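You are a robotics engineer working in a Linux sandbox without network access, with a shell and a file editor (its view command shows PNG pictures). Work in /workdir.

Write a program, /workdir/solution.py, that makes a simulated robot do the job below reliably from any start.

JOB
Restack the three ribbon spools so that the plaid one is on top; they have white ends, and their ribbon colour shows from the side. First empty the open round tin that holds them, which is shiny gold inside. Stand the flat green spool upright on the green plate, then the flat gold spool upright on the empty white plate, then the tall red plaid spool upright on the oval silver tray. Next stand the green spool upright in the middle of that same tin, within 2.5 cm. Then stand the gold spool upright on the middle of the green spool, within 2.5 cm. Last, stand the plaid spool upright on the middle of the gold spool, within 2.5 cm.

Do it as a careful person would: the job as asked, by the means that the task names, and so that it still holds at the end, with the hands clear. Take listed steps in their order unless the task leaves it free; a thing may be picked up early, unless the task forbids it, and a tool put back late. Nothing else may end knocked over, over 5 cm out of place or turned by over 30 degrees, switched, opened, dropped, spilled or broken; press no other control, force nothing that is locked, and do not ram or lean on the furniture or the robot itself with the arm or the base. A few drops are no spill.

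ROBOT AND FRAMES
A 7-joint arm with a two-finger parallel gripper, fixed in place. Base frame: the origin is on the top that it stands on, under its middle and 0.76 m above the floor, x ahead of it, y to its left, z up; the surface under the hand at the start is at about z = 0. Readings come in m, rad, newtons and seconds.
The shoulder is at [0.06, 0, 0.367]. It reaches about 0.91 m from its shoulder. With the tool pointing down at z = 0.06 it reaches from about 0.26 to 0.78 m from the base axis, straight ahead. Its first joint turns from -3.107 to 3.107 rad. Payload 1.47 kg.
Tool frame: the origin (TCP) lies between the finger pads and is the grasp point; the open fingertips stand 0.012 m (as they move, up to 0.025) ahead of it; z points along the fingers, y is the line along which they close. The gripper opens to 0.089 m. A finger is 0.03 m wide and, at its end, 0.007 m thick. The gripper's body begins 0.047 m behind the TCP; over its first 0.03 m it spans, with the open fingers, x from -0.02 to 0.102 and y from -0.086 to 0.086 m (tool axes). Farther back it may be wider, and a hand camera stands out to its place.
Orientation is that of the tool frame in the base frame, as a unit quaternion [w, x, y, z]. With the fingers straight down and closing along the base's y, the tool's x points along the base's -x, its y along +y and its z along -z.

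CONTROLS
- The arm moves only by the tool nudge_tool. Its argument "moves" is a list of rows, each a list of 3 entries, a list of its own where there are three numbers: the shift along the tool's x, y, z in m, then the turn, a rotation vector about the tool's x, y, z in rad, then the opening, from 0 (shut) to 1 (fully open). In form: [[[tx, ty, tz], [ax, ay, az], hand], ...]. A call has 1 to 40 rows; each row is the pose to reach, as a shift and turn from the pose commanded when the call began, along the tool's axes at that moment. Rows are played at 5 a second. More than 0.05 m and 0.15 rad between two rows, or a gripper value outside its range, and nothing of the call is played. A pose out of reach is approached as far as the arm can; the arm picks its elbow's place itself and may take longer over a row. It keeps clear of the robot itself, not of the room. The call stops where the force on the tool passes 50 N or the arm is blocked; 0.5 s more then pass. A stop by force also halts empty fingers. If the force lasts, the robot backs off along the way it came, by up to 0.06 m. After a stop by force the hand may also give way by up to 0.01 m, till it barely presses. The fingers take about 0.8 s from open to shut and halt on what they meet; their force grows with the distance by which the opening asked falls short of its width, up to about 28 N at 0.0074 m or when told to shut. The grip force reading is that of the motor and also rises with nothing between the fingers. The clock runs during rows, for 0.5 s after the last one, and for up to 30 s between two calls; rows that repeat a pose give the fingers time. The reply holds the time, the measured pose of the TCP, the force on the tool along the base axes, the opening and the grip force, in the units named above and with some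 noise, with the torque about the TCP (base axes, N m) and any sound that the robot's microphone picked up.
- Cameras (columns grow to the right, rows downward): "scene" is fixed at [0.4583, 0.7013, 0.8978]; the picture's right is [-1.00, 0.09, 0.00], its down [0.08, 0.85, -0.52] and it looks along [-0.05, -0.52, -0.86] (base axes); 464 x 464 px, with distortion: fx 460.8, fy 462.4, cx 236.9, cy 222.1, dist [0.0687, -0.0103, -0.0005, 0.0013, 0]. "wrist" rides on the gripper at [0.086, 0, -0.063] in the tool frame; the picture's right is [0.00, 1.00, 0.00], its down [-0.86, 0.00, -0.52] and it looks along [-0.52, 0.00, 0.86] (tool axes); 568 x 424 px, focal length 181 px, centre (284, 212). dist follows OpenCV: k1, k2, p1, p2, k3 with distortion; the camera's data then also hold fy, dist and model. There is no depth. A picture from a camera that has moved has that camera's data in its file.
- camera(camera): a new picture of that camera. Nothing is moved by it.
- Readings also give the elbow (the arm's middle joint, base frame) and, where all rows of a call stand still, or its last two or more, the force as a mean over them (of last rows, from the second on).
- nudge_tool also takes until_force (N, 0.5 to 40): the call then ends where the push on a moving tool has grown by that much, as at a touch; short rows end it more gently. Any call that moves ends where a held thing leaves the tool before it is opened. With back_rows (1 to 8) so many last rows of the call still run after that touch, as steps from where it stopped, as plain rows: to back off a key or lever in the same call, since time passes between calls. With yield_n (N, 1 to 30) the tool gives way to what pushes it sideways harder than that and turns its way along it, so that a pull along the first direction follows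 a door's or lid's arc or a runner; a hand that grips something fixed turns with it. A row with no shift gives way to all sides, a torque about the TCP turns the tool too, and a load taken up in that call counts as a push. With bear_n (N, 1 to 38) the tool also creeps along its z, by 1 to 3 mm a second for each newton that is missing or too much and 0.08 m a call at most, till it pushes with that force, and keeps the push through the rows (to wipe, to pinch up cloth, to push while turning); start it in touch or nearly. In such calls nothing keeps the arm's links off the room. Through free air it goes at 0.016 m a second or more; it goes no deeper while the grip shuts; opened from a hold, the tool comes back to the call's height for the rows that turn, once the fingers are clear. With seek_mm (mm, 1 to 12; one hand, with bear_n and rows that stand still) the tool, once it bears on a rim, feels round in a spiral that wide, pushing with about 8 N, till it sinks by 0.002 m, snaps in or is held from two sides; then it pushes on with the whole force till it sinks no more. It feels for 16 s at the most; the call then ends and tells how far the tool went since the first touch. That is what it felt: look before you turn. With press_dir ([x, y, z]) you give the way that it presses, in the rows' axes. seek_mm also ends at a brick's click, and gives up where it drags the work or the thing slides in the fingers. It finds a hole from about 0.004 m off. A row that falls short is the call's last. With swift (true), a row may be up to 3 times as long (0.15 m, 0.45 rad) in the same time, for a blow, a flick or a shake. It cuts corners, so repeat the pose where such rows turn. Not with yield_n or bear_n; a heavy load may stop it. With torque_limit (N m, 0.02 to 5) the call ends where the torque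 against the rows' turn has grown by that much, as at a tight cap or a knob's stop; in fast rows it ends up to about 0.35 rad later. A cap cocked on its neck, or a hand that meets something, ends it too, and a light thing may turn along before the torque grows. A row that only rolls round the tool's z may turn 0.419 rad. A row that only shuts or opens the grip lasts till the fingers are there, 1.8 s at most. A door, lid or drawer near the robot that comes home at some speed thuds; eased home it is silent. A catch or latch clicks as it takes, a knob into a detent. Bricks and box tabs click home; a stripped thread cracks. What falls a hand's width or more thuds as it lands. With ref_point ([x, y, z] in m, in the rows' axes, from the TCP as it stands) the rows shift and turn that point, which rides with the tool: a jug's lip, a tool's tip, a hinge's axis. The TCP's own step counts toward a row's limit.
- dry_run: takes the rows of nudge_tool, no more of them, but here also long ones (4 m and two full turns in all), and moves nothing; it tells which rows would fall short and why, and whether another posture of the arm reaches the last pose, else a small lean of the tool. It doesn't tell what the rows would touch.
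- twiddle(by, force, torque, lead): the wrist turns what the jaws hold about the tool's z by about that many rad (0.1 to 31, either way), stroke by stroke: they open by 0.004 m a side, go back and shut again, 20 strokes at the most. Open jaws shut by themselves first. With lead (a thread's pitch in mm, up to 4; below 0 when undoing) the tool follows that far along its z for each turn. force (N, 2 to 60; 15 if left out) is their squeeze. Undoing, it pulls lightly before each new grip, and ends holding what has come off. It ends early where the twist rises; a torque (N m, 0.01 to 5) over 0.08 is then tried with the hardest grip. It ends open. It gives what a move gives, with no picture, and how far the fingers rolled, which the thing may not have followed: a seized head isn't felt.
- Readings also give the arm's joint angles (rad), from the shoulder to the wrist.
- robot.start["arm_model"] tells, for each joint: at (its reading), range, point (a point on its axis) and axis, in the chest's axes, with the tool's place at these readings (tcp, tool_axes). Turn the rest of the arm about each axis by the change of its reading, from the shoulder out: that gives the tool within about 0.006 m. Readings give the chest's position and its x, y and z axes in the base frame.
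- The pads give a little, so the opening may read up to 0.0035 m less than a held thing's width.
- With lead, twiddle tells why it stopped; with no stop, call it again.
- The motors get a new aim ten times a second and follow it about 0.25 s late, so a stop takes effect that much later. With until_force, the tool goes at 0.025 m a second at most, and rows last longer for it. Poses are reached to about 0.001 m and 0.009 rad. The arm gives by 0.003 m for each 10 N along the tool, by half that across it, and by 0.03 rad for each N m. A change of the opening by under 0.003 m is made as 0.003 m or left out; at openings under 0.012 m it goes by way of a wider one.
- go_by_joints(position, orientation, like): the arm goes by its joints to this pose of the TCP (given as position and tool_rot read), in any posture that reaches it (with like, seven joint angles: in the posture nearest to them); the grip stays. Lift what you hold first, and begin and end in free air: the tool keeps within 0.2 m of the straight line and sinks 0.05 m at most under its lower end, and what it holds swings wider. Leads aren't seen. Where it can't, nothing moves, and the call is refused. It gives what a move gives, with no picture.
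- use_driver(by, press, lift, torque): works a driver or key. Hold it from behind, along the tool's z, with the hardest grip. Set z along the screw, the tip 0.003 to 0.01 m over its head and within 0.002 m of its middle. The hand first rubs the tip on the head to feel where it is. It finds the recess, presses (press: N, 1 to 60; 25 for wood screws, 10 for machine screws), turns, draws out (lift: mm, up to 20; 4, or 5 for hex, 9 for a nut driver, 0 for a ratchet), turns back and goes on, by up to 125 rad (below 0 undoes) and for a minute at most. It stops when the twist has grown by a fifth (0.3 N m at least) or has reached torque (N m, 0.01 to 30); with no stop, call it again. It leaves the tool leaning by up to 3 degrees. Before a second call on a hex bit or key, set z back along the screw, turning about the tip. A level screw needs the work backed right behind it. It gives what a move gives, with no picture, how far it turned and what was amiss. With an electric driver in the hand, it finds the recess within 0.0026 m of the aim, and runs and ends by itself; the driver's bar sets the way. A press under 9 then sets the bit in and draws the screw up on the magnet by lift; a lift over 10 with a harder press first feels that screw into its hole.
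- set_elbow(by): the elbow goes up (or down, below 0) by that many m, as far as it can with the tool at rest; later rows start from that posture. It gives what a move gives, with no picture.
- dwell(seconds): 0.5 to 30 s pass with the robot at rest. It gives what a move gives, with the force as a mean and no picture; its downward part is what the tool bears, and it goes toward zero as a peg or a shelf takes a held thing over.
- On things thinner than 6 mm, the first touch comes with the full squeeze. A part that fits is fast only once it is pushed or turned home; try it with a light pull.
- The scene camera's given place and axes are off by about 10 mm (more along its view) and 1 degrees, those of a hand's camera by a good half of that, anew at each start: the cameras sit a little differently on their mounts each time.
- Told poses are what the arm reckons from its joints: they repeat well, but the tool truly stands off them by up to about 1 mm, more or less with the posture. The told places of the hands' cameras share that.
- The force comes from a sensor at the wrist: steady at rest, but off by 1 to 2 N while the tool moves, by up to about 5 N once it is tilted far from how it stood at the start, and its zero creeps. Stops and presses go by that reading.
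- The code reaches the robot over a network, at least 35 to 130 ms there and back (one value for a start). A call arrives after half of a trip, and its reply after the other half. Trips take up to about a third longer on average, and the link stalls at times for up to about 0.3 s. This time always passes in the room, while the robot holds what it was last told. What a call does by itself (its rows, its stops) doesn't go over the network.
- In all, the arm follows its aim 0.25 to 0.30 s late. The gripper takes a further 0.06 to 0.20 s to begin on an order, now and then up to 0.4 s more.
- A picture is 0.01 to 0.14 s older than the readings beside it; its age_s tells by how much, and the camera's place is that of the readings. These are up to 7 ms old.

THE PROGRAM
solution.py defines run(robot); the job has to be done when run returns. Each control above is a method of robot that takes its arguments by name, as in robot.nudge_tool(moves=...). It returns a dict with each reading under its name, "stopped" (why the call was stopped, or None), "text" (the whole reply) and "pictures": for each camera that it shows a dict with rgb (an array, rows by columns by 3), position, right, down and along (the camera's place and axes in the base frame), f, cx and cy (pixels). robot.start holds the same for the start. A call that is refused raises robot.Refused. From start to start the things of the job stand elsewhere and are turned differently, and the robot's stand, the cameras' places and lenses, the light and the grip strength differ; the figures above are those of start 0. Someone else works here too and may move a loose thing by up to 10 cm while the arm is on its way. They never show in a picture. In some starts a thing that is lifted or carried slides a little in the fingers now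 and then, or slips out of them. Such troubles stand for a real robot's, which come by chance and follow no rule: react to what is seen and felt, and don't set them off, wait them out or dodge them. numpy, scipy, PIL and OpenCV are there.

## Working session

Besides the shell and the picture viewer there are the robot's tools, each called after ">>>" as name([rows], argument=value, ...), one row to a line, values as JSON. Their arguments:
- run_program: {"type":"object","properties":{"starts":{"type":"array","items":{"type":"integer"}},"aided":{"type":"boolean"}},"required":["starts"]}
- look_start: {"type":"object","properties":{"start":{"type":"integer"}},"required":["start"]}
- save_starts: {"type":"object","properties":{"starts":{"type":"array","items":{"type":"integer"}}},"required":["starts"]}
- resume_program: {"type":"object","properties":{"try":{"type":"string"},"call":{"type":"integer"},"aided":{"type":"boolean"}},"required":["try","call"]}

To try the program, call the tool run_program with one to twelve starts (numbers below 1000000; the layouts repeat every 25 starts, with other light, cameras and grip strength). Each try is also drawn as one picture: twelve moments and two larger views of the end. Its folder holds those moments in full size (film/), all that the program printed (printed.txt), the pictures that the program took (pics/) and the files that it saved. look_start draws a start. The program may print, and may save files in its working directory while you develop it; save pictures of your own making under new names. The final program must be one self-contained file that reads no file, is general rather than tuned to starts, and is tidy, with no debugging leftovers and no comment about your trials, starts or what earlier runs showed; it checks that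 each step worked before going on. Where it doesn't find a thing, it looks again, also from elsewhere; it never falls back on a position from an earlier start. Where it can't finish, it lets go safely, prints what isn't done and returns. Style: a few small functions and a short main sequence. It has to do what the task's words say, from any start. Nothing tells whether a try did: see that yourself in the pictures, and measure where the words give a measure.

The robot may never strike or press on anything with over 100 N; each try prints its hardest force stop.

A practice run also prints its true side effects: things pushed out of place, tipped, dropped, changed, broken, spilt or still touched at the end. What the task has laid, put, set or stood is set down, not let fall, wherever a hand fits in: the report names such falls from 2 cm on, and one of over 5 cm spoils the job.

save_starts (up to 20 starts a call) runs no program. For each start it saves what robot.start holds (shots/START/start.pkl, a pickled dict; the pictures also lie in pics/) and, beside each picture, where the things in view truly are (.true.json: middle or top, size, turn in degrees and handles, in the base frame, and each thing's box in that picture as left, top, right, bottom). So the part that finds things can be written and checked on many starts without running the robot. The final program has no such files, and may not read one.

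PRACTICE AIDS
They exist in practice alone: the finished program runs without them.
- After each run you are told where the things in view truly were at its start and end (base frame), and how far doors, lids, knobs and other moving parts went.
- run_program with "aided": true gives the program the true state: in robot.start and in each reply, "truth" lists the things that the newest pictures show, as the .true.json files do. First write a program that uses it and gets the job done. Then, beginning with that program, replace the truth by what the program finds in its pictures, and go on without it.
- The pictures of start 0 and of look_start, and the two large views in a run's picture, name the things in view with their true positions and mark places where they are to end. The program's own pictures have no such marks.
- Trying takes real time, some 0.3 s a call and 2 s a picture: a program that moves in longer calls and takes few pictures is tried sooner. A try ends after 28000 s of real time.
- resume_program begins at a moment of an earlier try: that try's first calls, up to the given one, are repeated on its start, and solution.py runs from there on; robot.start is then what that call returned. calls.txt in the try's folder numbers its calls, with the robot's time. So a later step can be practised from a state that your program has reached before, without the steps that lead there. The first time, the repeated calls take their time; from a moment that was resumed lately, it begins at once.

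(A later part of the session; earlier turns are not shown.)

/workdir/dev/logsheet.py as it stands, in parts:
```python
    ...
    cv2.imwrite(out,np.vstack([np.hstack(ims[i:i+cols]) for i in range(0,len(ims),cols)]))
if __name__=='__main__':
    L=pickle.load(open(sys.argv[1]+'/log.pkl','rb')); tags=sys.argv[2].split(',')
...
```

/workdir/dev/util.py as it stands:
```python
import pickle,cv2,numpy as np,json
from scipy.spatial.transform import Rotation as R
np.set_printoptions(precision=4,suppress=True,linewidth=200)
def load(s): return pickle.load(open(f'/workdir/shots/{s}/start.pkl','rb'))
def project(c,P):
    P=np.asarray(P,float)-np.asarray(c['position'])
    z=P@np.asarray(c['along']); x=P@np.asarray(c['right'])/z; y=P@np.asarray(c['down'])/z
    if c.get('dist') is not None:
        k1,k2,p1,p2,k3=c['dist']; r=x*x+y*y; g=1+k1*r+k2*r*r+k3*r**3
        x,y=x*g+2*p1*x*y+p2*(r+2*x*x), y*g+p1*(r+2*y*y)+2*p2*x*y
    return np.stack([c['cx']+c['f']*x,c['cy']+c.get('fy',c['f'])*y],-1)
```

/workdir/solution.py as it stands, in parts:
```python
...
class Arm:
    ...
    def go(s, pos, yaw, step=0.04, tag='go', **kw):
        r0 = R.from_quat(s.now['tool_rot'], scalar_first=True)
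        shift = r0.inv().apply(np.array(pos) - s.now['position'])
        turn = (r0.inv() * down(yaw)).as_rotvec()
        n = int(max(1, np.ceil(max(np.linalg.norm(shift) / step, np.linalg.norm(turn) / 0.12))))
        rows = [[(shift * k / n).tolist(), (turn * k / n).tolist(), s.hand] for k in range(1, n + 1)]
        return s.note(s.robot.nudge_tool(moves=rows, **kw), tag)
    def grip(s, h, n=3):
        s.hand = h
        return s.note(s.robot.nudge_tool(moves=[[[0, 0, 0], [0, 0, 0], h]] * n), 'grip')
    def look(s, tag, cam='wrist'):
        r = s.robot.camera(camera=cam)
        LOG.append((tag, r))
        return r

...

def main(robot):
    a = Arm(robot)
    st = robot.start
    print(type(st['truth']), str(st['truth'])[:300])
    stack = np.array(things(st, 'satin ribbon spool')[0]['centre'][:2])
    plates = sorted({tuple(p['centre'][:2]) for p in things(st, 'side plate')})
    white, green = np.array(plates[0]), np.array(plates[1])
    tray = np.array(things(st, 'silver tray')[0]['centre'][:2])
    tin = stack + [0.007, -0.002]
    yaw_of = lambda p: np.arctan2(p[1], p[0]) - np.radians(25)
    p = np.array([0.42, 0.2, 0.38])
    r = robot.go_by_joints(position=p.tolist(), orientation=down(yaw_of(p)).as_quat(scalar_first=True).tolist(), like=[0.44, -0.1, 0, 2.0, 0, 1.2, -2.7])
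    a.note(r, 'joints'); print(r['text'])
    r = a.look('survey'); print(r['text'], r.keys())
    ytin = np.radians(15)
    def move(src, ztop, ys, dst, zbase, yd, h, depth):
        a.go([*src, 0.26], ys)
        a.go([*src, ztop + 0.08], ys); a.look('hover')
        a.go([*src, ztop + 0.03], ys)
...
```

View /workdir/dev/v.png

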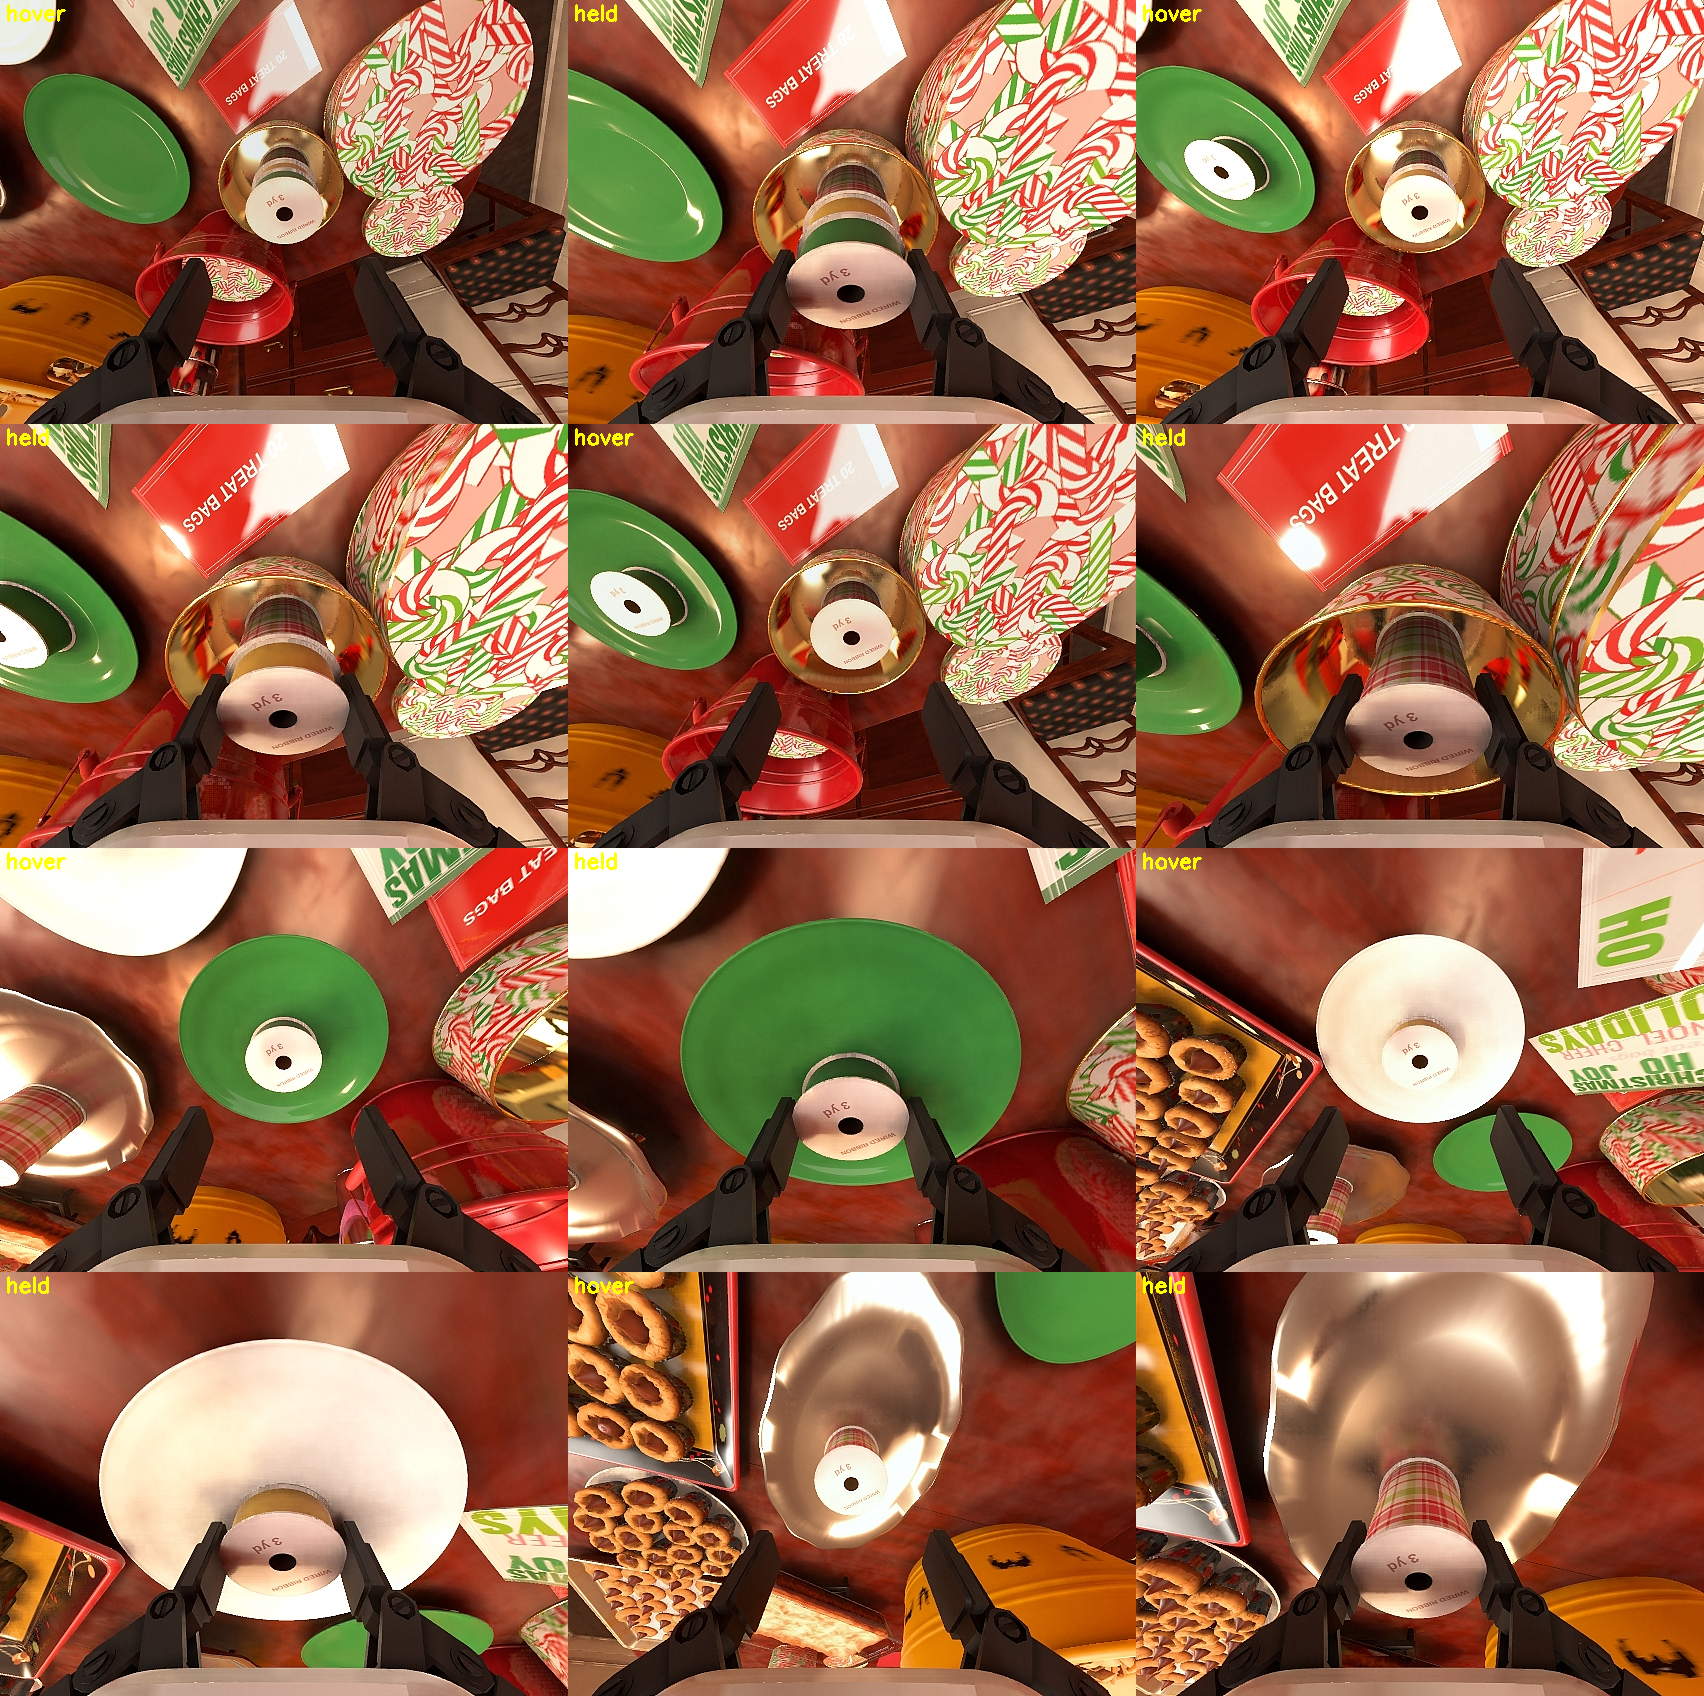

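```bash
cd /workdir; python3 - <<'E'
import pickle
L=pickle.load(open('runs/003_start1/log.pkl','rb'))
ks=set()
for t,r in L: ks|=set(r)
print(ks)
ls=set()
for t,r in L:
    for l in r['text'].split('\n'):
        if not l.startswith(('clock','position','tool_rot','ft_force','moment','finger','joint','elbow','chest')): ls.add(l)
print(ls)
for i,(t,r) in enumerate(L):
    if t in('held','after','hover'): print(i,t,[(x['name'][:5],x['centre'],x['size'],x['tilt']) for x in r['truth'] if 'spool' in x['name']])
E
cp solution.py dev/aided1.py
python3 - <<'E'
s=open('/workdir/dev/aided1.py').read()
i=s.index('def main')
s=s[:i]+'''def main(robot):
    a = Arm(robot)
    for w in (0.080, 0.077, 0.074, 0.071):
        a.grip(w / 0.089); 
    p = np.array(a.now['position']); y = np.radians(15)
    a.go(p + [0, 0, 0.1], y); a.look('held')
    a.go(p + [0, 0, 0.01], y)
    a.go(p + [0, 0, -0.01], y, step=0.005, until_force=2)
    a.grip(1.0)
    a.go(p + [0, 0, 0.1], y); a.look('after')
'''
open('/workdir/solution.py','w').write(s)
E
sed -n 48,56p runs/003_start1/calls.txt
```

```text
{'pictures', 'chest position', 'stopped in row 5', 'joint angles', 'arm_model', 'chest axes', 'heard', "joints allow a turn about the tool's z of", 'finger_gap', 'position', 'stopped in row 10', 'truth', 'ft_force', 'stopped', 'clock', 'stopped in row 13', 'stopped in row 6', 'tool_rot', 'text', 'finger_force', 'taken', 'mean force', 'moment', 'elbow'}
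{'mean force: [-0.02, -0.33, 1.13]', 'mean force: [0.19, -0.13, 0.13]', 'mean force: [0.17, -0.06, 0.18]', 'mean force: [0.19, -0.13, 0.02]', 'mean force: [0.05, -0.24, 0.44]', "stopped in row 10: the force on the tool changed by as much as was asked; the commanded pose now lies on the row's line, as far along as the tool got", "stopped in row 5: the force on the tool changed by as much as was asked; the commanded pose now lies on the row's line, as far along as the tool got", 'mean force: [0.01, -0.24, 0.11]', 'mean force: [-0.04, -0.06, 0.32]', 'mean force: [-0.18, 0.0, 0.57]', 'mean force: [0.1, -0.26, 0.73]', 'mean force: [-0.36, -0.1, 2.44]', 'mean force: [-0.71, -0.21, 2.05]', 'heard: crack', 'mean force: [-0.22, -0.77, 1.61]', 'mean force: [0.05, -0.16, 0.15]', 'mean force: [0.25, -0.02, 0.23]', 'mean force: [0.03, -0.15, 0.17]', "stopped in row 13: the force on the tool changed by as much as was asked; the commanded pose now lies on the row's line, as far along as the tool got", 'mean force: [0.1, -0.27, 0.81]', 'taken', "stopped in row 6: the force on the tool changed by as much as was asked; the commanded pose now lies on the row's line, as far along as the tool got", 'mean force: [0.14, -0.27, 0.24]', 'mean force: [0.11, -0.24, -0.07]'}
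5 hover [('satin', [0.466, 0.484, 0.11], [0.072, 0.072, 0.026], 0), ('satin', [0.466, 0.484, 0.084], [0.072, 0.072, 0.026], 0), ('plaid', [0.466, 0.484, 0.037], [0.076, 0.076, 0.069], 0)]
9 held [('satin', [0.466, 0.484, 0.11], [0.072, 0.072, 0.026], 0), ('satin', [0.466, 0.484, 0.084], [0.072, 0.072, 0.026], 0), ('plaid', [0.466, 0.484, 0.037], [0.076, 0.076, 0.069], 0)]
20 after [('satin', [0.51, 0.255, 0.019], [0.072, 0.072, 0.026], 0), ('satin', [0.466, 0.484, 0.084], [0.072, 0.072, 0.026], 0), ('plaid', [0.466, 0.484, 0.037], [0.076, 0.076, 0.069], 0)]
24 hover [('satin', [0.51, 0.255, 0.019], [0.072, 0.072, 0.026], 0), ('satin', [0.466, 0.484, 0.084], [0.072, 0.072, 0.026], 0), ('plaid', [0.466, 0.484, 0.037], [0.076, 0.076, 0.069], 0)]
28 held [('satin', [0.51, 0.255, 0.019], [0.072, 0.072, 0.026], 0), ('satin', [0.466, 0.484, 0.085], [0.072, 0.072, 0.026], 1), ('plaid', [0.466, 0.484, 0.037], [0.076, 0.076, 0.069], 0)]
39 after [('satin', [0.51, 0.255, 0.019], [0.072, 0.072, 0.026], 0), ('satin', [0.326, 0.141, 0.019], [0.072, 0.072, 0.026], 0), ('plaid', [0.466, 0.484, 0.037], [0.076, 0.076, 0.069], 0)]
43 hover [('satin', [0.51, 0.255, 0.019], [0.072, 0.072, 0.026], 0), ('satin', [0.326, 0.141, 0.019], [0.072, 0.072, 0.026], 0), ('plaid', [0.466, 0.484, 0.037], [0.076, 0.076, 0.069], 0)]
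47 held [('satin', [0.51, 0.255, 0.019], [0.072, 0.072, 0.026], 0), ('satin', [0.326, 0.141, 0.019], [0.072, 0.072, 0.026], 0), ('plaid', [0.467, 0.484, 0.037], [0.076, 0.076, 0.069], 0)]
58 after [('satin', [0.51, 0.255, 0.019], [0.072, 0.072, 0.026], 0), ('satin', [0.326, 0.141, 0.019], [0.072, 0.072, 0.026], 0), ('plaid', [0.586, -0.022, 0.054], [0.076, 0.076, 0.069], 0)]
62 hover [('satin', [0.51, 0.255, 0.019], [0.072, 0.072, 0.026], 0), ('satin', [0.326, 0.141, 0.019], [0.072, 0.072, 0.026], 0), ('plaid', [0.586, -0.022, 0.054], [0.076, 0.076, 0.069], 0)]
66 held [('satin', [0.51, 0.255, 0.019], [0.072, 0.072, 0.026], 0), ('satin', [0.326, 0.141, 0.019], [0.072, 0.072, 0.026], 0), ('plaid', [0.586, -0.022, 0.054], [0.076, 0.076, 0.069], 0)]
77 after [('satin', [0.47, 0.482, 0.015], [0.072, 0.072, 0.026], 0), ('satin', [0.326, 0.141, 0.019], [0.072, 0.072, 0.026], 0), ('plaid', [0.586, -0.022, 0.054], [0.076, 0.076, 0.069], 0)]
81 hover [('satin', [0.47, 0.482, 0.015], [0.072, 0.072, 0.026], 0), ('satin', [0.326, 0.141, 0.019], [0.072, 0.072, 0.026], 0), ('plaid', [0.586, -0.022, 0.054], [0.076, 0.076, 0.069], 0)]
85 held [('satin', [0.47, 0.482, 0.015], [0.072, 0.072, 0.026], 0), ('satin', [0.325, 0.141, 0.019], [0.072, 0.072, 0.026], 0), ('plaid', [0.586, -0.022, 0.054], [0.076, 0.076, 0.069], 0)]
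96 after [('satin', [0.47, 0.483, 0.015], [0.072, 0.072, 0.026], 0), ('satin', [0.47, 0.482, 0.041], [0.072, 0.072, 0.026], 0), ('plaid', [0.586, -0.022, 0.054], [0.076, 0.076, 0.069], 0)]
100 hover [('satin', [0.47, 0.483, 0.015], [0.072, 0.072, 0.026], 0), ('satin', [0.47, 0.482, 0.041], [0.072, 0.072, 0.026], 0), ('plaid', [0.586, -0.022, 0.054], [0.076, 0.076, 0.069], 0)]
104 held [('satin', [0.47, 0.483, 0.015], [0.072, 0.072, 0.026], 0), ('satin', [0.47, 0.482, 0.041], [0.072, 0.072, 0.026], 0), ('plaid', [0.587, -0.022, 0.054], [0.076, 0.076, 0.069], 0)]
115 after [('satin', [0.471, 0.484, 0.015], [0.072, 0.072, 0.026], 0), ('satin', [0.471, 0.483, 0.041], [0.072, 0.072, 0.026], 0), ('plaid', [0.469, 0.484, 0.089], [0.076, 0.076, 0.069], 0)]
48 62.3 s nudge_tool
49 65.9 s nudge_tool
50 65.9 s camera
51 67.1 s nudge_tool
52 68.5 s nudge_tool
53 71.3 s nudge_tool
54 71.4 s camera
55 73.0 s nudge_tool
56 74.6 s nudge_tool
```

```bash
cd /workdir; python3 - <<'E'
import pickle
L=pickle.load(open('runs/003_start1/log.pkl','rb'))
for i,(t,r) in enumerate(L):
    if 'heard' in r: print(i,t,r['clock'],r['heard'],r['finger_gap'])
E
```

```text
48 go 62.3 crack 0.0668
```

>>> resume_program(try="003_start1", call=45, aided=true)

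```text
start 1: the program ran to its end; ended at 71 s after 11 calls; force stops 0; side effects: none; picture: runs/004_start1/film.png
truly, at the start (base frame, m): satin ribbon spool middle [0.466, 0.484, 0.11], turned -45.0 degrees; side plate middle [0.509, 0.255, 0.01], turned -45.0 degrees; satin ribbon spool middle [0.466, 0.484, 0.084], turned -45.0 degrees; side plate middle [0.325, 0.142, 0.01], turned -45.0 degrees; plaid ribbon spool middle [0.466, 0.484, 0.037], turned -45.0 degrees; silver tray middle [0.587, -0.021, 0.018], turned -45.0 degrees; open tin top [0.473, 0.482, 0.004], turned -5.0 degrees; pail handle middle [0.613, 0.335, 0.078], turned to -0.0 degrees (shut 0.0, open 160.0); Merry Christmas treat bag pack middle [0.302, 0.355, 0.045], its own corners [[0.198, 0.375, 0.07], [0.321, 0.256, 0.001], [0.401, 0.338, 0.001], [0.278, 0.458, 0.067]], 92% lying open; cookie cup middle [0.317, -0.06, 0.028], turned 107.0 degrees; cookie cup middle [0.36, -0.085, 0.028], turned 167.0 degrees; cookie cup middle [0.395, -0.123, 0.031], turned -36.0 degrees; cookie cup middle [0.287, -0.099, 0.026], turned -107.0 degrees; HO HO Joy treat bag pack middle [0.191, 0.337, 0.056], its own corners [[0.119, 0.42, 0.062], [0.172, 0.24, 0.017], [0.263, 0.258, 0.038], [0.21, 0.444, 0.061]], 100% lying open; cookie cup middle [0.326, -0.128, 0.029], turned -86.0 degrees; cookie cup middle [0.433, -0.161, 0.03], turned -163.0 degrees
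truly, at the end (base frame, m): satin ribbon spool middle [0.51, 0.255, 0.019], turned -58.0 degrees; side plate middle [0.509, 0.255, 0.01], turned -45.0 degrees; satin ribbon spool middle [0.326, 0.141, 0.019], turned -61.0 degrees; side plate middle [0.325, 0.142, 0.01], turned -45.0 degrees; plaid ribbon spool middle [0.466, 0.483, 0.037], turned -45.0 degrees; silver tray middle [0.587, -0.021, 0.018], turned -45.0 degrees; cookie tin middle [0.473, 0.482, 0.033], turned -5.0 degrees; tin lid middle [0.364, 0.595, 0.067], turned -35.0 degrees; tin lid middle [0.628, 0.435, 0.065], turned -45.0 degrees; small plain treat bag pack middle [0.363, 0.427, 0.001], its own corners [[0.291, 0.445, 0.001], [0.386, 0.357, 0.001], [0.434, 0.408, 0.001], [0.339, 0.496, 0.001]], 100% lying open; large cookie tin middle [0.364, 0.595, 0.036], turned -35.0 degrees; red pail middle [0.628, 0.435, 0.064], turned -9.0 degrees; pail handle middle [0.644, 0.535, 0.078], turned to -0.0 degrees (shut 0.0, open 160.0); pail handle middle [0.613, 0.335, 0.078], turned to -0.0 degrees (shut 0.0, open 160.0); Merry Christmas treat bag pack middle [0.302, 0.355, 0.045], its own corners [[0.198, 0.375, 0.07], [0.321, 0.256, 0.001], [0.401, 0.338, 0.001], [0.278, 0.458, 0.067]], 92% lying open; tin lid middle [0.497, 0.713, 0.008], turned -45.0 degrees
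truly, parts that move: pail handle turns from 0 (shut) to 160 (open) degrees: -0 at the start, -0 to -0 on the way, -0 at the end; pail handle turns from 0 (shut) to 160 (open) degrees: -0 at the start, -0 to -0 on the way, -0 at the end; pail handle turns from 0 (shut) to 160 (open) degrees: -0 at the start, -0 to -0 on the way, -0 at the end
start 58.6 [0.4659 0.4835 0.056 ] [ 0.  -0.3 -0.1] 0.0888 0.0 None [] [ 0.642  0.96   0.3    1.45  -0.346  0.791 -2.339]
grip 60.0 [0.4659 0.4834 0.0559] [ 0.  -0.3 -0.2] 0.0796 0.1 None [] [ 0.642  0.96   0.298  1.45  -0.346  0.791 -2.339]
grip 61.2 [0.4659 0.4835 0.0559] [ 0.1 -0.4 -0.1] 0.0768 0.1 None [] [ 0.642  0.96   0.3    1.45  -0.346  0.791 -2.339]
grip 62.4 [0.4659 0.4835 0.0561] [-0.1 -0.3  0.4] 0.0748 2.6 None [] [ 0.642  0.96   0.3    1.45  -0.346  0.789 -2.339]
grip 63.8 [0.4659 0.4835 0.0565] [-0.1 -0.6  1. ] 0.074 10.2 None [] [ 0.641  0.958  0.3    1.45  -0.346  0.791 -2.339]
go 65.2 [0.4657 0.4834 0.1557] [ 0.  -0.1 -0.4] 0.074 10.6 None [] [ 0.623  0.764  0.33   1.484 -0.281  0.937 -2.365]
go 66.4 [0.4665 0.4835 0.0675] [0.3 0.1 0.2] 0.074 10.0 None [] [ 0.641  0.93   0.298  1.466 -0.335  0.794 -2.344]
go 67.9 [0.4661 0.4831 0.0565] [ 0.4 -0.2  0.4] 0.074 10.4 stopped in row 4: the force on the tool changed by as much as was asked; the commanded pose now lies on the row's line, as far along as the tool got [] [ 0.644  0.953  0.295  1.461 -0.342  0.778 -2.34 ]
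grip 69.3 [0.4661 0.4831 0.0565] [ 0.2 -0.3  0.2] 0.0884 0.1 None [] [ 0.644  0.953  0.295  1.461 -0.342  0.778 -2.34 ]
go 70.7 [0.465  0.4841 0.1567] [ 0.2 -0.1  0.1] 0.0884 0.0 None [] [ 0.606  0.771  0.356  1.477 -0.302  0.948 -2.36 ]
```

```bash
cd /workdir; cat >> dev/util.py <<'E'
def ortho(c,centre,z,half,res):
    a=np.arange(-half,half+res/2,res); X,Y=np.meshgrid(centre[0]+a,centre[1]+a)
    uv=project(c,np.stack([X,Y,0*X+z],-1)).astype(np.float32)
    return cv2.remap(c['rgb'],uv[...,0],uv[...,1],cv2.INTER_LINEAR)
def truth(s):
    T=[]
    for c in('scene','wrist'):
        T+=json.load(open(f'/workdir/shots/{s}/pics/000_{c}.true.json'))['things']
    return T
def tile(ims,cols,out):
    h=max(i.shape[0] for i in ims); w=max(i.shape[1] for i in ims)
    ims=[cv2.copyMakeBorder(i,0,h-i.shape[0],0,w-i.shape[1],0) for i in ims]
    while len(ims)%cols: ims.append(ims[0]*0)
    cv2.imwrite(out,np.vstack([np.hstack(ims[i:i+cols]) for i in range(0,len(ims),cols)])[:,:,::-1])
E
cd dev; python3 - <<'E'
from util import *
ims=[]
for s,c in((0,'scene'),(7,'scene'),(9,'scene'),(12,'scene'),(4,'wrist'),(9,'wrist'),(10,'wrist'),(17,'wrist')):
    t=[t for t in truth(s) if t['name']=='silver tray'][0]['centre']
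    im=ortho(load(s)['pictures'][c],t,0.033,0.2,0.001).copy()
    cv2.ellipse(im,((200,200),(325,212),-45),(0,255,0),1)
    ims.append(im)
tile(ims,4,'v.png')
E
```

```text
(no output)
```

View /workdir/dev/v.png

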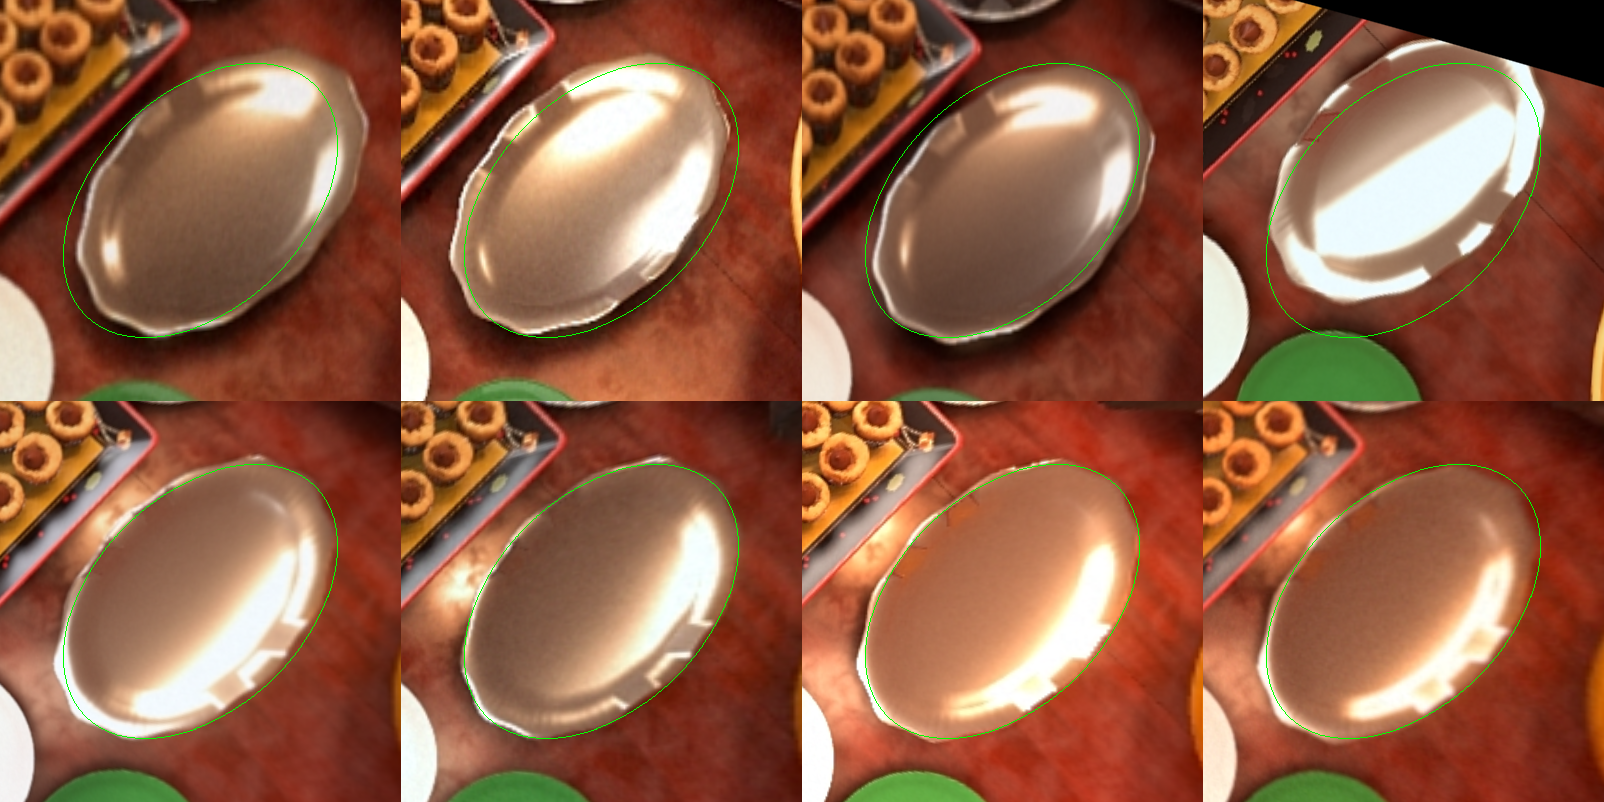

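```bash
cd /workdir/dev; cat > proto.py <<'E'
from util import *
import time
RES=0.002
def top_view(pic,centre,z,half,res=RES,hand=True):
    a=np.arange(-round(half/res),round(half/res)+1)*res
    X,Y=np.meshgrid(centre[0]+a,centre[1]+a); P=np.stack([X,Y,0*X+z],-1)
    uv=project(pic,P).astype(np.float32); u,v=uv[...,0],uv[...,1]
    h,w=pic['rgb'].shape[:2]
    seen=((P-pic['position'])@pic['along']>0.02)&(u>1)&(u<w-2)&(v>1)&(v<h-2)
    if hand: seen&=(v<245)|((abs(u-pic['cx'])<50)&(v<370))|((abs(u-pic['cx'])>130)&(v<300))
    return cv2.remap(pic['rgb'].astype(np.float32),u,v,cv2.INTER_LINEAR),seen,P
def edges(img,seen,blur=1.0):
    s=cv2.GaussianBlur(np.sqrt(img),(0,0),0.8)
    gx,gy=cv2.Sobel(s,-1,1,0)/8,cv2.Sobel(s,-1,0,1)/8
    xx,yy,xy=[cv2.GaussianBlur(m.sum(2),(0,0),blur) for m in(gx*gx,gy*gy,gx*gy)]
    w=cv2.erode(seen.astype(np.uint8),np.ones((5,5)))/(xx+yy+0.1)
    return (xx-yy)*w,2*xy*w
def kernels(a,b,turn,res=RES):
    n=int(a/res)+6; y,x=np.mgrid[-n:n+1,-n:n+1]*res
    c,s=np.cos(turn),np.sin(turn); u,v=c*x+s*y,c*y-s*x
    rho=np.hypot(u/a,v/b); g=np.hypot(u/a**2,v/b**2)+1e-9
    d=(rho-1)*rho/g; d[n,n]=-b
    ring=np.exp(-.5*(d/res)**2); ring/=ring.sum()
    ang=2*(np.arctan2(v/b**2,u/a**2)+turn)
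    ins=(d<-0.004)*1.0
    return [k.astype(np.float32) for k in(ring*np.cos(ang),ring*np.sin(ang),ring,ins/ins.sum())]
def corr(a,k): return cv2.filter2D(a.astype(np.float32),-1,k,borderType=cv2.BORDER_CONSTANT)
def green(i): r,g,b=i.transpose(2,0,1); return (g>1.15*r)&(g>1.15*b)
def white(i): return (i.min(2)>150)&(i.min(2)>.68*i.max(2))
def silver(i): r,g,b=i.transpose(2,0,1); return (g>.5*r)&(b>.55*g)&(g<1.1*r)
def gold(i): r,g,b=i.transpose(2,0,1); return (g>.55*r)&(g<r*1.02)&(b<.75*g)
def red(i): r,g,b=i.transpose(2,0,1); return (g<.33*r)&(r>70)
SH=dict(green=(.1,.1,.02,green),white=(.1,.1,.02,white),tray=(.16,.103,.033,silver),tin=(.072,.072,.066,gold),pail=(.095,.095,.127,red))
def find(pic,name,centre,half,hand=True):
    a,b,z,col=SH[name]
    img,seen,P=top_view(pic,centre,z,half+a,hand=hand); e1,e2=edges(img,seen); m=col(img)&seen
    out=[]
    for turn in (np.radians(np.arange(0,180,7.5)) if a!=b else [0]):
        k1,k2,ring,ins=kernels(a,b,turn)
        vis=corr(seen,ring); ed=(corr(e1,k1)+corr(e2,k2))/np.maximum(vis,.6); fill=corr(m,ins)/np.maximum(corr(seen,ins),.3)
        out.append((ed*np.minimum(fill/.5,1),ed,fill,vis))
    S=np.array([o[0] for o in out]); t,i,j=np.unravel_index(S.argmax(),S.shape)
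    far=np.hypot(P[...,0]-P[i,j,0],P[...,1]-P[i,j,1])>.04
    return P[i,j,:2],[float(o[i,j]) for o in out[t]],float(S.max(0)[far].max())
if __name__=='__main__':
  for s in range(20):
    d=load(s); T=truth(s); tr=np.array([t for t in T if t['name']=='silver tray'][0]['centre'][:2]); sh=tr-[.587,-.021]
    tru=dict(green=sh+[.509,.255],white=sh+[.325,.142],tray=tr,tin=sh+[.473,.482],pail=sh+[.628,.435])
    c=d['pictures']['scene']; cen=c['position']-c['along']*c['position'][2]/c['along'][2]
    for cam in('scene','wrist'):
        line=f'{s:2d} {cam} {(cen[:2]-sh).round(2)}'
        for n in SH:
            p,sc,sec=find(d['pictures'][cam],n,cen,.45,cam=='wrist')
            line+=f' | {n} {np.linalg.norm(p-tru[n])*1000:3.0f} {sc[1]:.2f} {sc[2]:.2f} {sec:.2f}'
        print(line)
E
time python3 proto.py
```

```text
 0 scene [0.34 0.23] | green  16 0.83 0.92 0.33 | white  15 0.95 1.00 0.42 | tray  14 0.75 1.00 0.58 | tin 765 0.61 0.50 0.54 | pail  20 0.83 0.41 0.35
 0 wrist [0.34 0.23] | green   7 0.52 0.68 0.31 | white  15 0.94 1.00 0.53 | tray 305 0.61 0.99 0.51 | tin   9 0.47 0.52 0.40 | pail   5 0.74 0.72 0.31
 1 scene [0.47 0.12] | green  27 0.92 0.96 0.37 | white  29 0.97 1.00 0.26 | tray  27 0.85 1.00 0.61 | tin  24 0.78 0.37 0.49 | pail  17 0.71 0.50 0.41
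 1 wrist [0.47 0.12] | green   2 0.91 1.00 0.23 | white   2 0.92 1.00 0.31 | tray   2 0.78 1.00 0.59 | tin 880 0.47 0.51 0.41 | pail   6 0.81 0.63 0.54
 2 scene [0.44 0.21] | green  24 0.89 0.73 0.32 | white  29 0.90 0.99 0.42 | tray  33 0.74 1.00 0.56 | tin  19 0.74 0.43 0.53 | pail  18 0.89 0.41 0.34
 2 wrist [0.44 0.21] | green   4 0.88 0.99 0.24 | white   1 0.93 1.00 0.47 | tray   4 0.76 1.00 0.57 | tin 759 0.55 0.52 0.54 | pail   7 0.84 0.45 0.42
 3 scene [0.46 0.22] | green  16 0.77 0.95 0.36 | white  13 0.59 0.55 0.37 | tray  24 0.81 1.00 0.57 | tin  11 0.74 0.43 0.55 | pail  14 0.86 0.36 0.29
 3 wrist [0.46 0.22] | green   3 0.89 0.99 0.26 | white   5 0.97 1.00 0.51 | tray  14 0.82 1.00 0.61 | tin 426 0.51 0.59 0.50 | pail   4 0.76 0.58 0.56
 4 scene [0.61 0.21] | green   7 0.95 0.99 0.28 | white   7 0.98 1.00 0.60 | tray   6 0.75 1.00 0.56 | tin 708 0.52 0.82 0.45 | pail   6 0.82 0.61 0.63
 4 wrist [0.61 0.21] | green   5 0.92 1.00 0.28 | white   3 0.75 1.00 0.49 | tray   4 0.80 1.00 0.60 | tin 773 0.60 0.57 0.46 | pail   5 0.79 0.57 0.49
 5 scene [0.44 0.36] | green  38 0.77 1.00 0.32 | white  35 0.83 1.00 0.37 | tray  24 0.73 0.97 0.55 | tin  41 0.46 0.54 0.40 | pail  12 0.46 0.57 0.43
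 5 wrist [0.44 0.36] | green   8 0.70 0.96 0.40 | white   7 0.94 1.00 0.63 | tray 271 0.58 0.95 0.54 | tin   3 0.56 0.42 0.42 | pail  12 0.84 0.66 0.33
 6 scene [0.46 0.21] | green  10 0.84 0.80 0.35 | white   7 0.67 0.74 0.28 | tray  14 0.80 1.00 0.61 | tin   7 0.73 0.39 0.51 | pail  11 0.87 0.33 0.25
 6 wrist [0.46 0.21] | green  13 0.87 0.98 0.28 | white   7 0.97 1.00 0.48 | tray  14 0.77 0.97 0.64 | tin  13 0.65 0.34 0.44 | pail  22 0.87 0.60 0.36
 7 scene [0.47 0.21] | green  10 0.78 0.96 0.37 | white   9 0.98 1.00 0.47 | tray  17 0.86 1.00 0.56 | tin  10 0.74 0.45 0.61 | pail  11 0.90 0.41 0.30
 7 wrist [0.47 0.21] | green  14 0.88 0.99 0.25 | white  12 0.94 1.00 0.50 | tray  14 0.79 1.00 0.59 | tin 747 0.56 0.52 0.52 | pail  20 0.77 0.50 0.48
 8 scene [0.41 0.23] | green  13 0.95 1.00 0.34 | white  14 0.96 1.00 0.40 | tray  13 0.88 0.99 0.53 | tin 787 0.55 0.48 0.43 | pail   7 0.61 0.52 0.35
 8 wrist [0.41 0.23] | green   4 0.92 0.99 0.25 | white   3 0.88 1.00 0.65 | tray   5 0.79 1.00 0.59 | tin 743 0.57 0.57 0.54 | pail  11 0.46 0.53 0.36
 9 scene [0.43 0.23] | green   9 0.77 0.92 0.36 | white  13 0.97 1.00 0.37 | tray  13 0.87 1.00 0.56 | tin   9 0.76 0.38 0.41 | pail   8 0.88 0.41 0.33
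 9 wrist [0.43 0.23] | green   4 0.91 1.00 0.23 | white   3 0.93 1.00 0.45 | tray   2 0.78 1.00 0.63 | tin 751 0.56 0.51 0.43 | pail   3 0.75 0.58 0.45
10 scene [0.47 0.24] | green   7 0.75 0.90 0.32 | white   8 0.98 1.00 0.59 | tray   9 0.87 1.00 0.57 | tin   3 0.80 0.39 0.51 | pail   8 0.88 0.40 0.30
10 wrist [0.47 0.24] | green   4 0.95 1.00 0.28 | white   6 0.92 1.00 0.43 | tray   2 0.78 0.98 0.58 | tin 756 0.60 0.50 0.57 | pail   2 0.78 0.63 0.45
11 scene [0.43 0.3 ] | green  19 0.92 1.00 0.35 | white  18 0.94 1.00 0.48 | tray  17 0.80 1.00 0.62 | tin 678 0.43 0.60 0.41 | pail  24 0.58 0.55 0.52
11 wrist [0.43 0.3 ] | green   4 0.92 1.00 0.33 | white   4 0.98 1.00 0.66 | tray   5 0.71 0.96 0.70 | tin 547 0.58 0.49 0.43 | pail   3 0.74 0.66 0.42
12 scene [0.44 0.32] | green  42 0.91 1.00 0.29 | white  41 0.91 1.00 0.48 | tray  32 0.81 1.00 0.66 | tin 655 0.51 0.75 0.43 | pail  44 0.87 0.55 0.52
12 wrist [0.44 0.32] | green  13 0.86 0.99 0.26 | white  13 0.94 1.00 0.55 | tray  23 0.79 1.00 0.55 | tin 416 0.54 0.55 0.44 | pail  16 0.85 0.55 0.47
13 scene [0.42 0.25] | green  16 0.72 0.89 0.29 | white  18 0.97 1.00 0.42 | tray  10 0.88 1.00 0.60 | tin  17 0.78 0.44 0.43 | pail  18 0.92 0.36 0.25
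13 wrist [0.42 0.25] | green   6 0.91 0.98 0.26 | white   4 0.97 1.00 0.66 | tray  12 0.63 0.86 0.59 | tin  55 0.64 0.45 0.50 | pail  14 0.73 0.67 0.54
14 scene [0.43 0.17] | green  18 0.90 0.94 0.32 | white  19 0.85 0.96 0.40 | tray  27 0.76 1.00 0.54 | tin  18 0.75 0.41 0.49 | pail  16 0.87 0.40 0.34
14 wrist [0.43 0.17] | green   8 0.88 0.98 0.29 | white   2 0.92 1.00 0.49 | tray   5 0.79 1.00 0.54 | tin 428 0.60 0.80 0.43 | pail 157 0.26 0.49 0.24
15 scene [0.38 0.27] | green   8 0.94 1.00 0.42 | white   7 0.90 1.00 0.50 | tray   2 0.86 0.88 0.50 | tin 501 0.42 0.76 0.42 | pail  13 0.69 0.58 0.34
15 wrist [0.38 0.27] | green   4 0.84 1.00 0.24 | white   2 0.88 1.00 0.43 | tray   4 0.76 1.00 0.58 | tin 736 0.53 0.46 0.47 | pail  20 0.46 0.60 0.31
16 scene [0.46 0.22] | green  35 0.77 0.94 0.37 | white  40 0.98 1.00 0.55 | tray  41 0.82 1.00 0.62 | tin  32 0.75 0.45 0.57 | pail  31 0.86 0.39 0.33
16 wrist [0.46 0.22] | green   8 0.91 0.98 0.28 | white   5 0.97 1.00 0.66 | tray 666 0.63 0.94 0.60 | tin   9 0.62 0.41 0.46 | pail  17 0.76 0.61 0.45
17 scene [0.45 0.12] | green  39 0.84 0.82 0.36 | white  41 0.95 1.00 0.46 | tray  48 0.74 1.00 0.58 | tin  30 0.66 0.42 0.48 | pail  36 0.83 0.41 0.38
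17 wrist [0.45 0.12] | green   6 0.93 1.00 0.28 | white   4 0.92 1.00 0.27 | tray   6 0.81 0.97 0.57 | tin   4 0.57 0.52 0.43 | pail   8 0.81 0.67 0.41
18 scene [0.59 0.18] | green  25 0.91 0.99 0.31 | white  21 0.96 1.00 0.29 | tray  33 0.81 1.00 0.58 | tin  18 0.63 0.44 0.48 | pail  27 0.90 0.66 0.51
18 wrist [0.59 0.18] | green  21 0.83 0.99 0.31 | white  14 0.82 0.99 0.35 | tray  12 0.83 0.99 0.62 | tin  27 0.67 0.46 0.48 | pail  36 0.83 0.69 0.38
19 scene [0.39 0.33] | green  37 0.85 0.98 0.34 | white  34 0.82 0.99 0.43 | tray  25 0.86 0.98 0.59 | tin 650 0.40 0.75 0.39 | pail  47 0.82 0.61 0.39
19 wrist [0.39 0.33] | green   7 0.90 0.99 0.24 | white   4 0.96 1.00 0.49 | tray  13 0.82 1.00 0.58 | tin 546 0.56 0.50 0.51 | pail   1 0.74 0.61 0.45
real	1m5.167s
user	1m2.164s
sys	0m3.468s
```

```bash
cd /workdir/dev; python3 - <<'E'
from util import *
ims=[]
for z in (0.1,0.2):
  for s,c in((7,'scene'),(4,'scene'),(15,'scene')):
    im=ortho(load(s)['pictures'][c],(0.5,0.2),z,0.6,0.002).copy()
    for k in range(-1,12):
        cv2.line(im,(50+50*k,0),(50+50*k,600),(0,255,255),1); cv2.putText(im,f'{k/10}',(50+50*k,12),0,.4,(255,255,255))
    for k in range(-4,9):
        cv2.line(im,(0,200+50*k),(600,200+50*k),(0,255,255),1); cv2.putText(im,f'{k/10}',(0,200+50*k),0,.4,(255,255,255))
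    ims.append(im)
tile(ims,3,'v.png')
E
```

```text
(no output)
```

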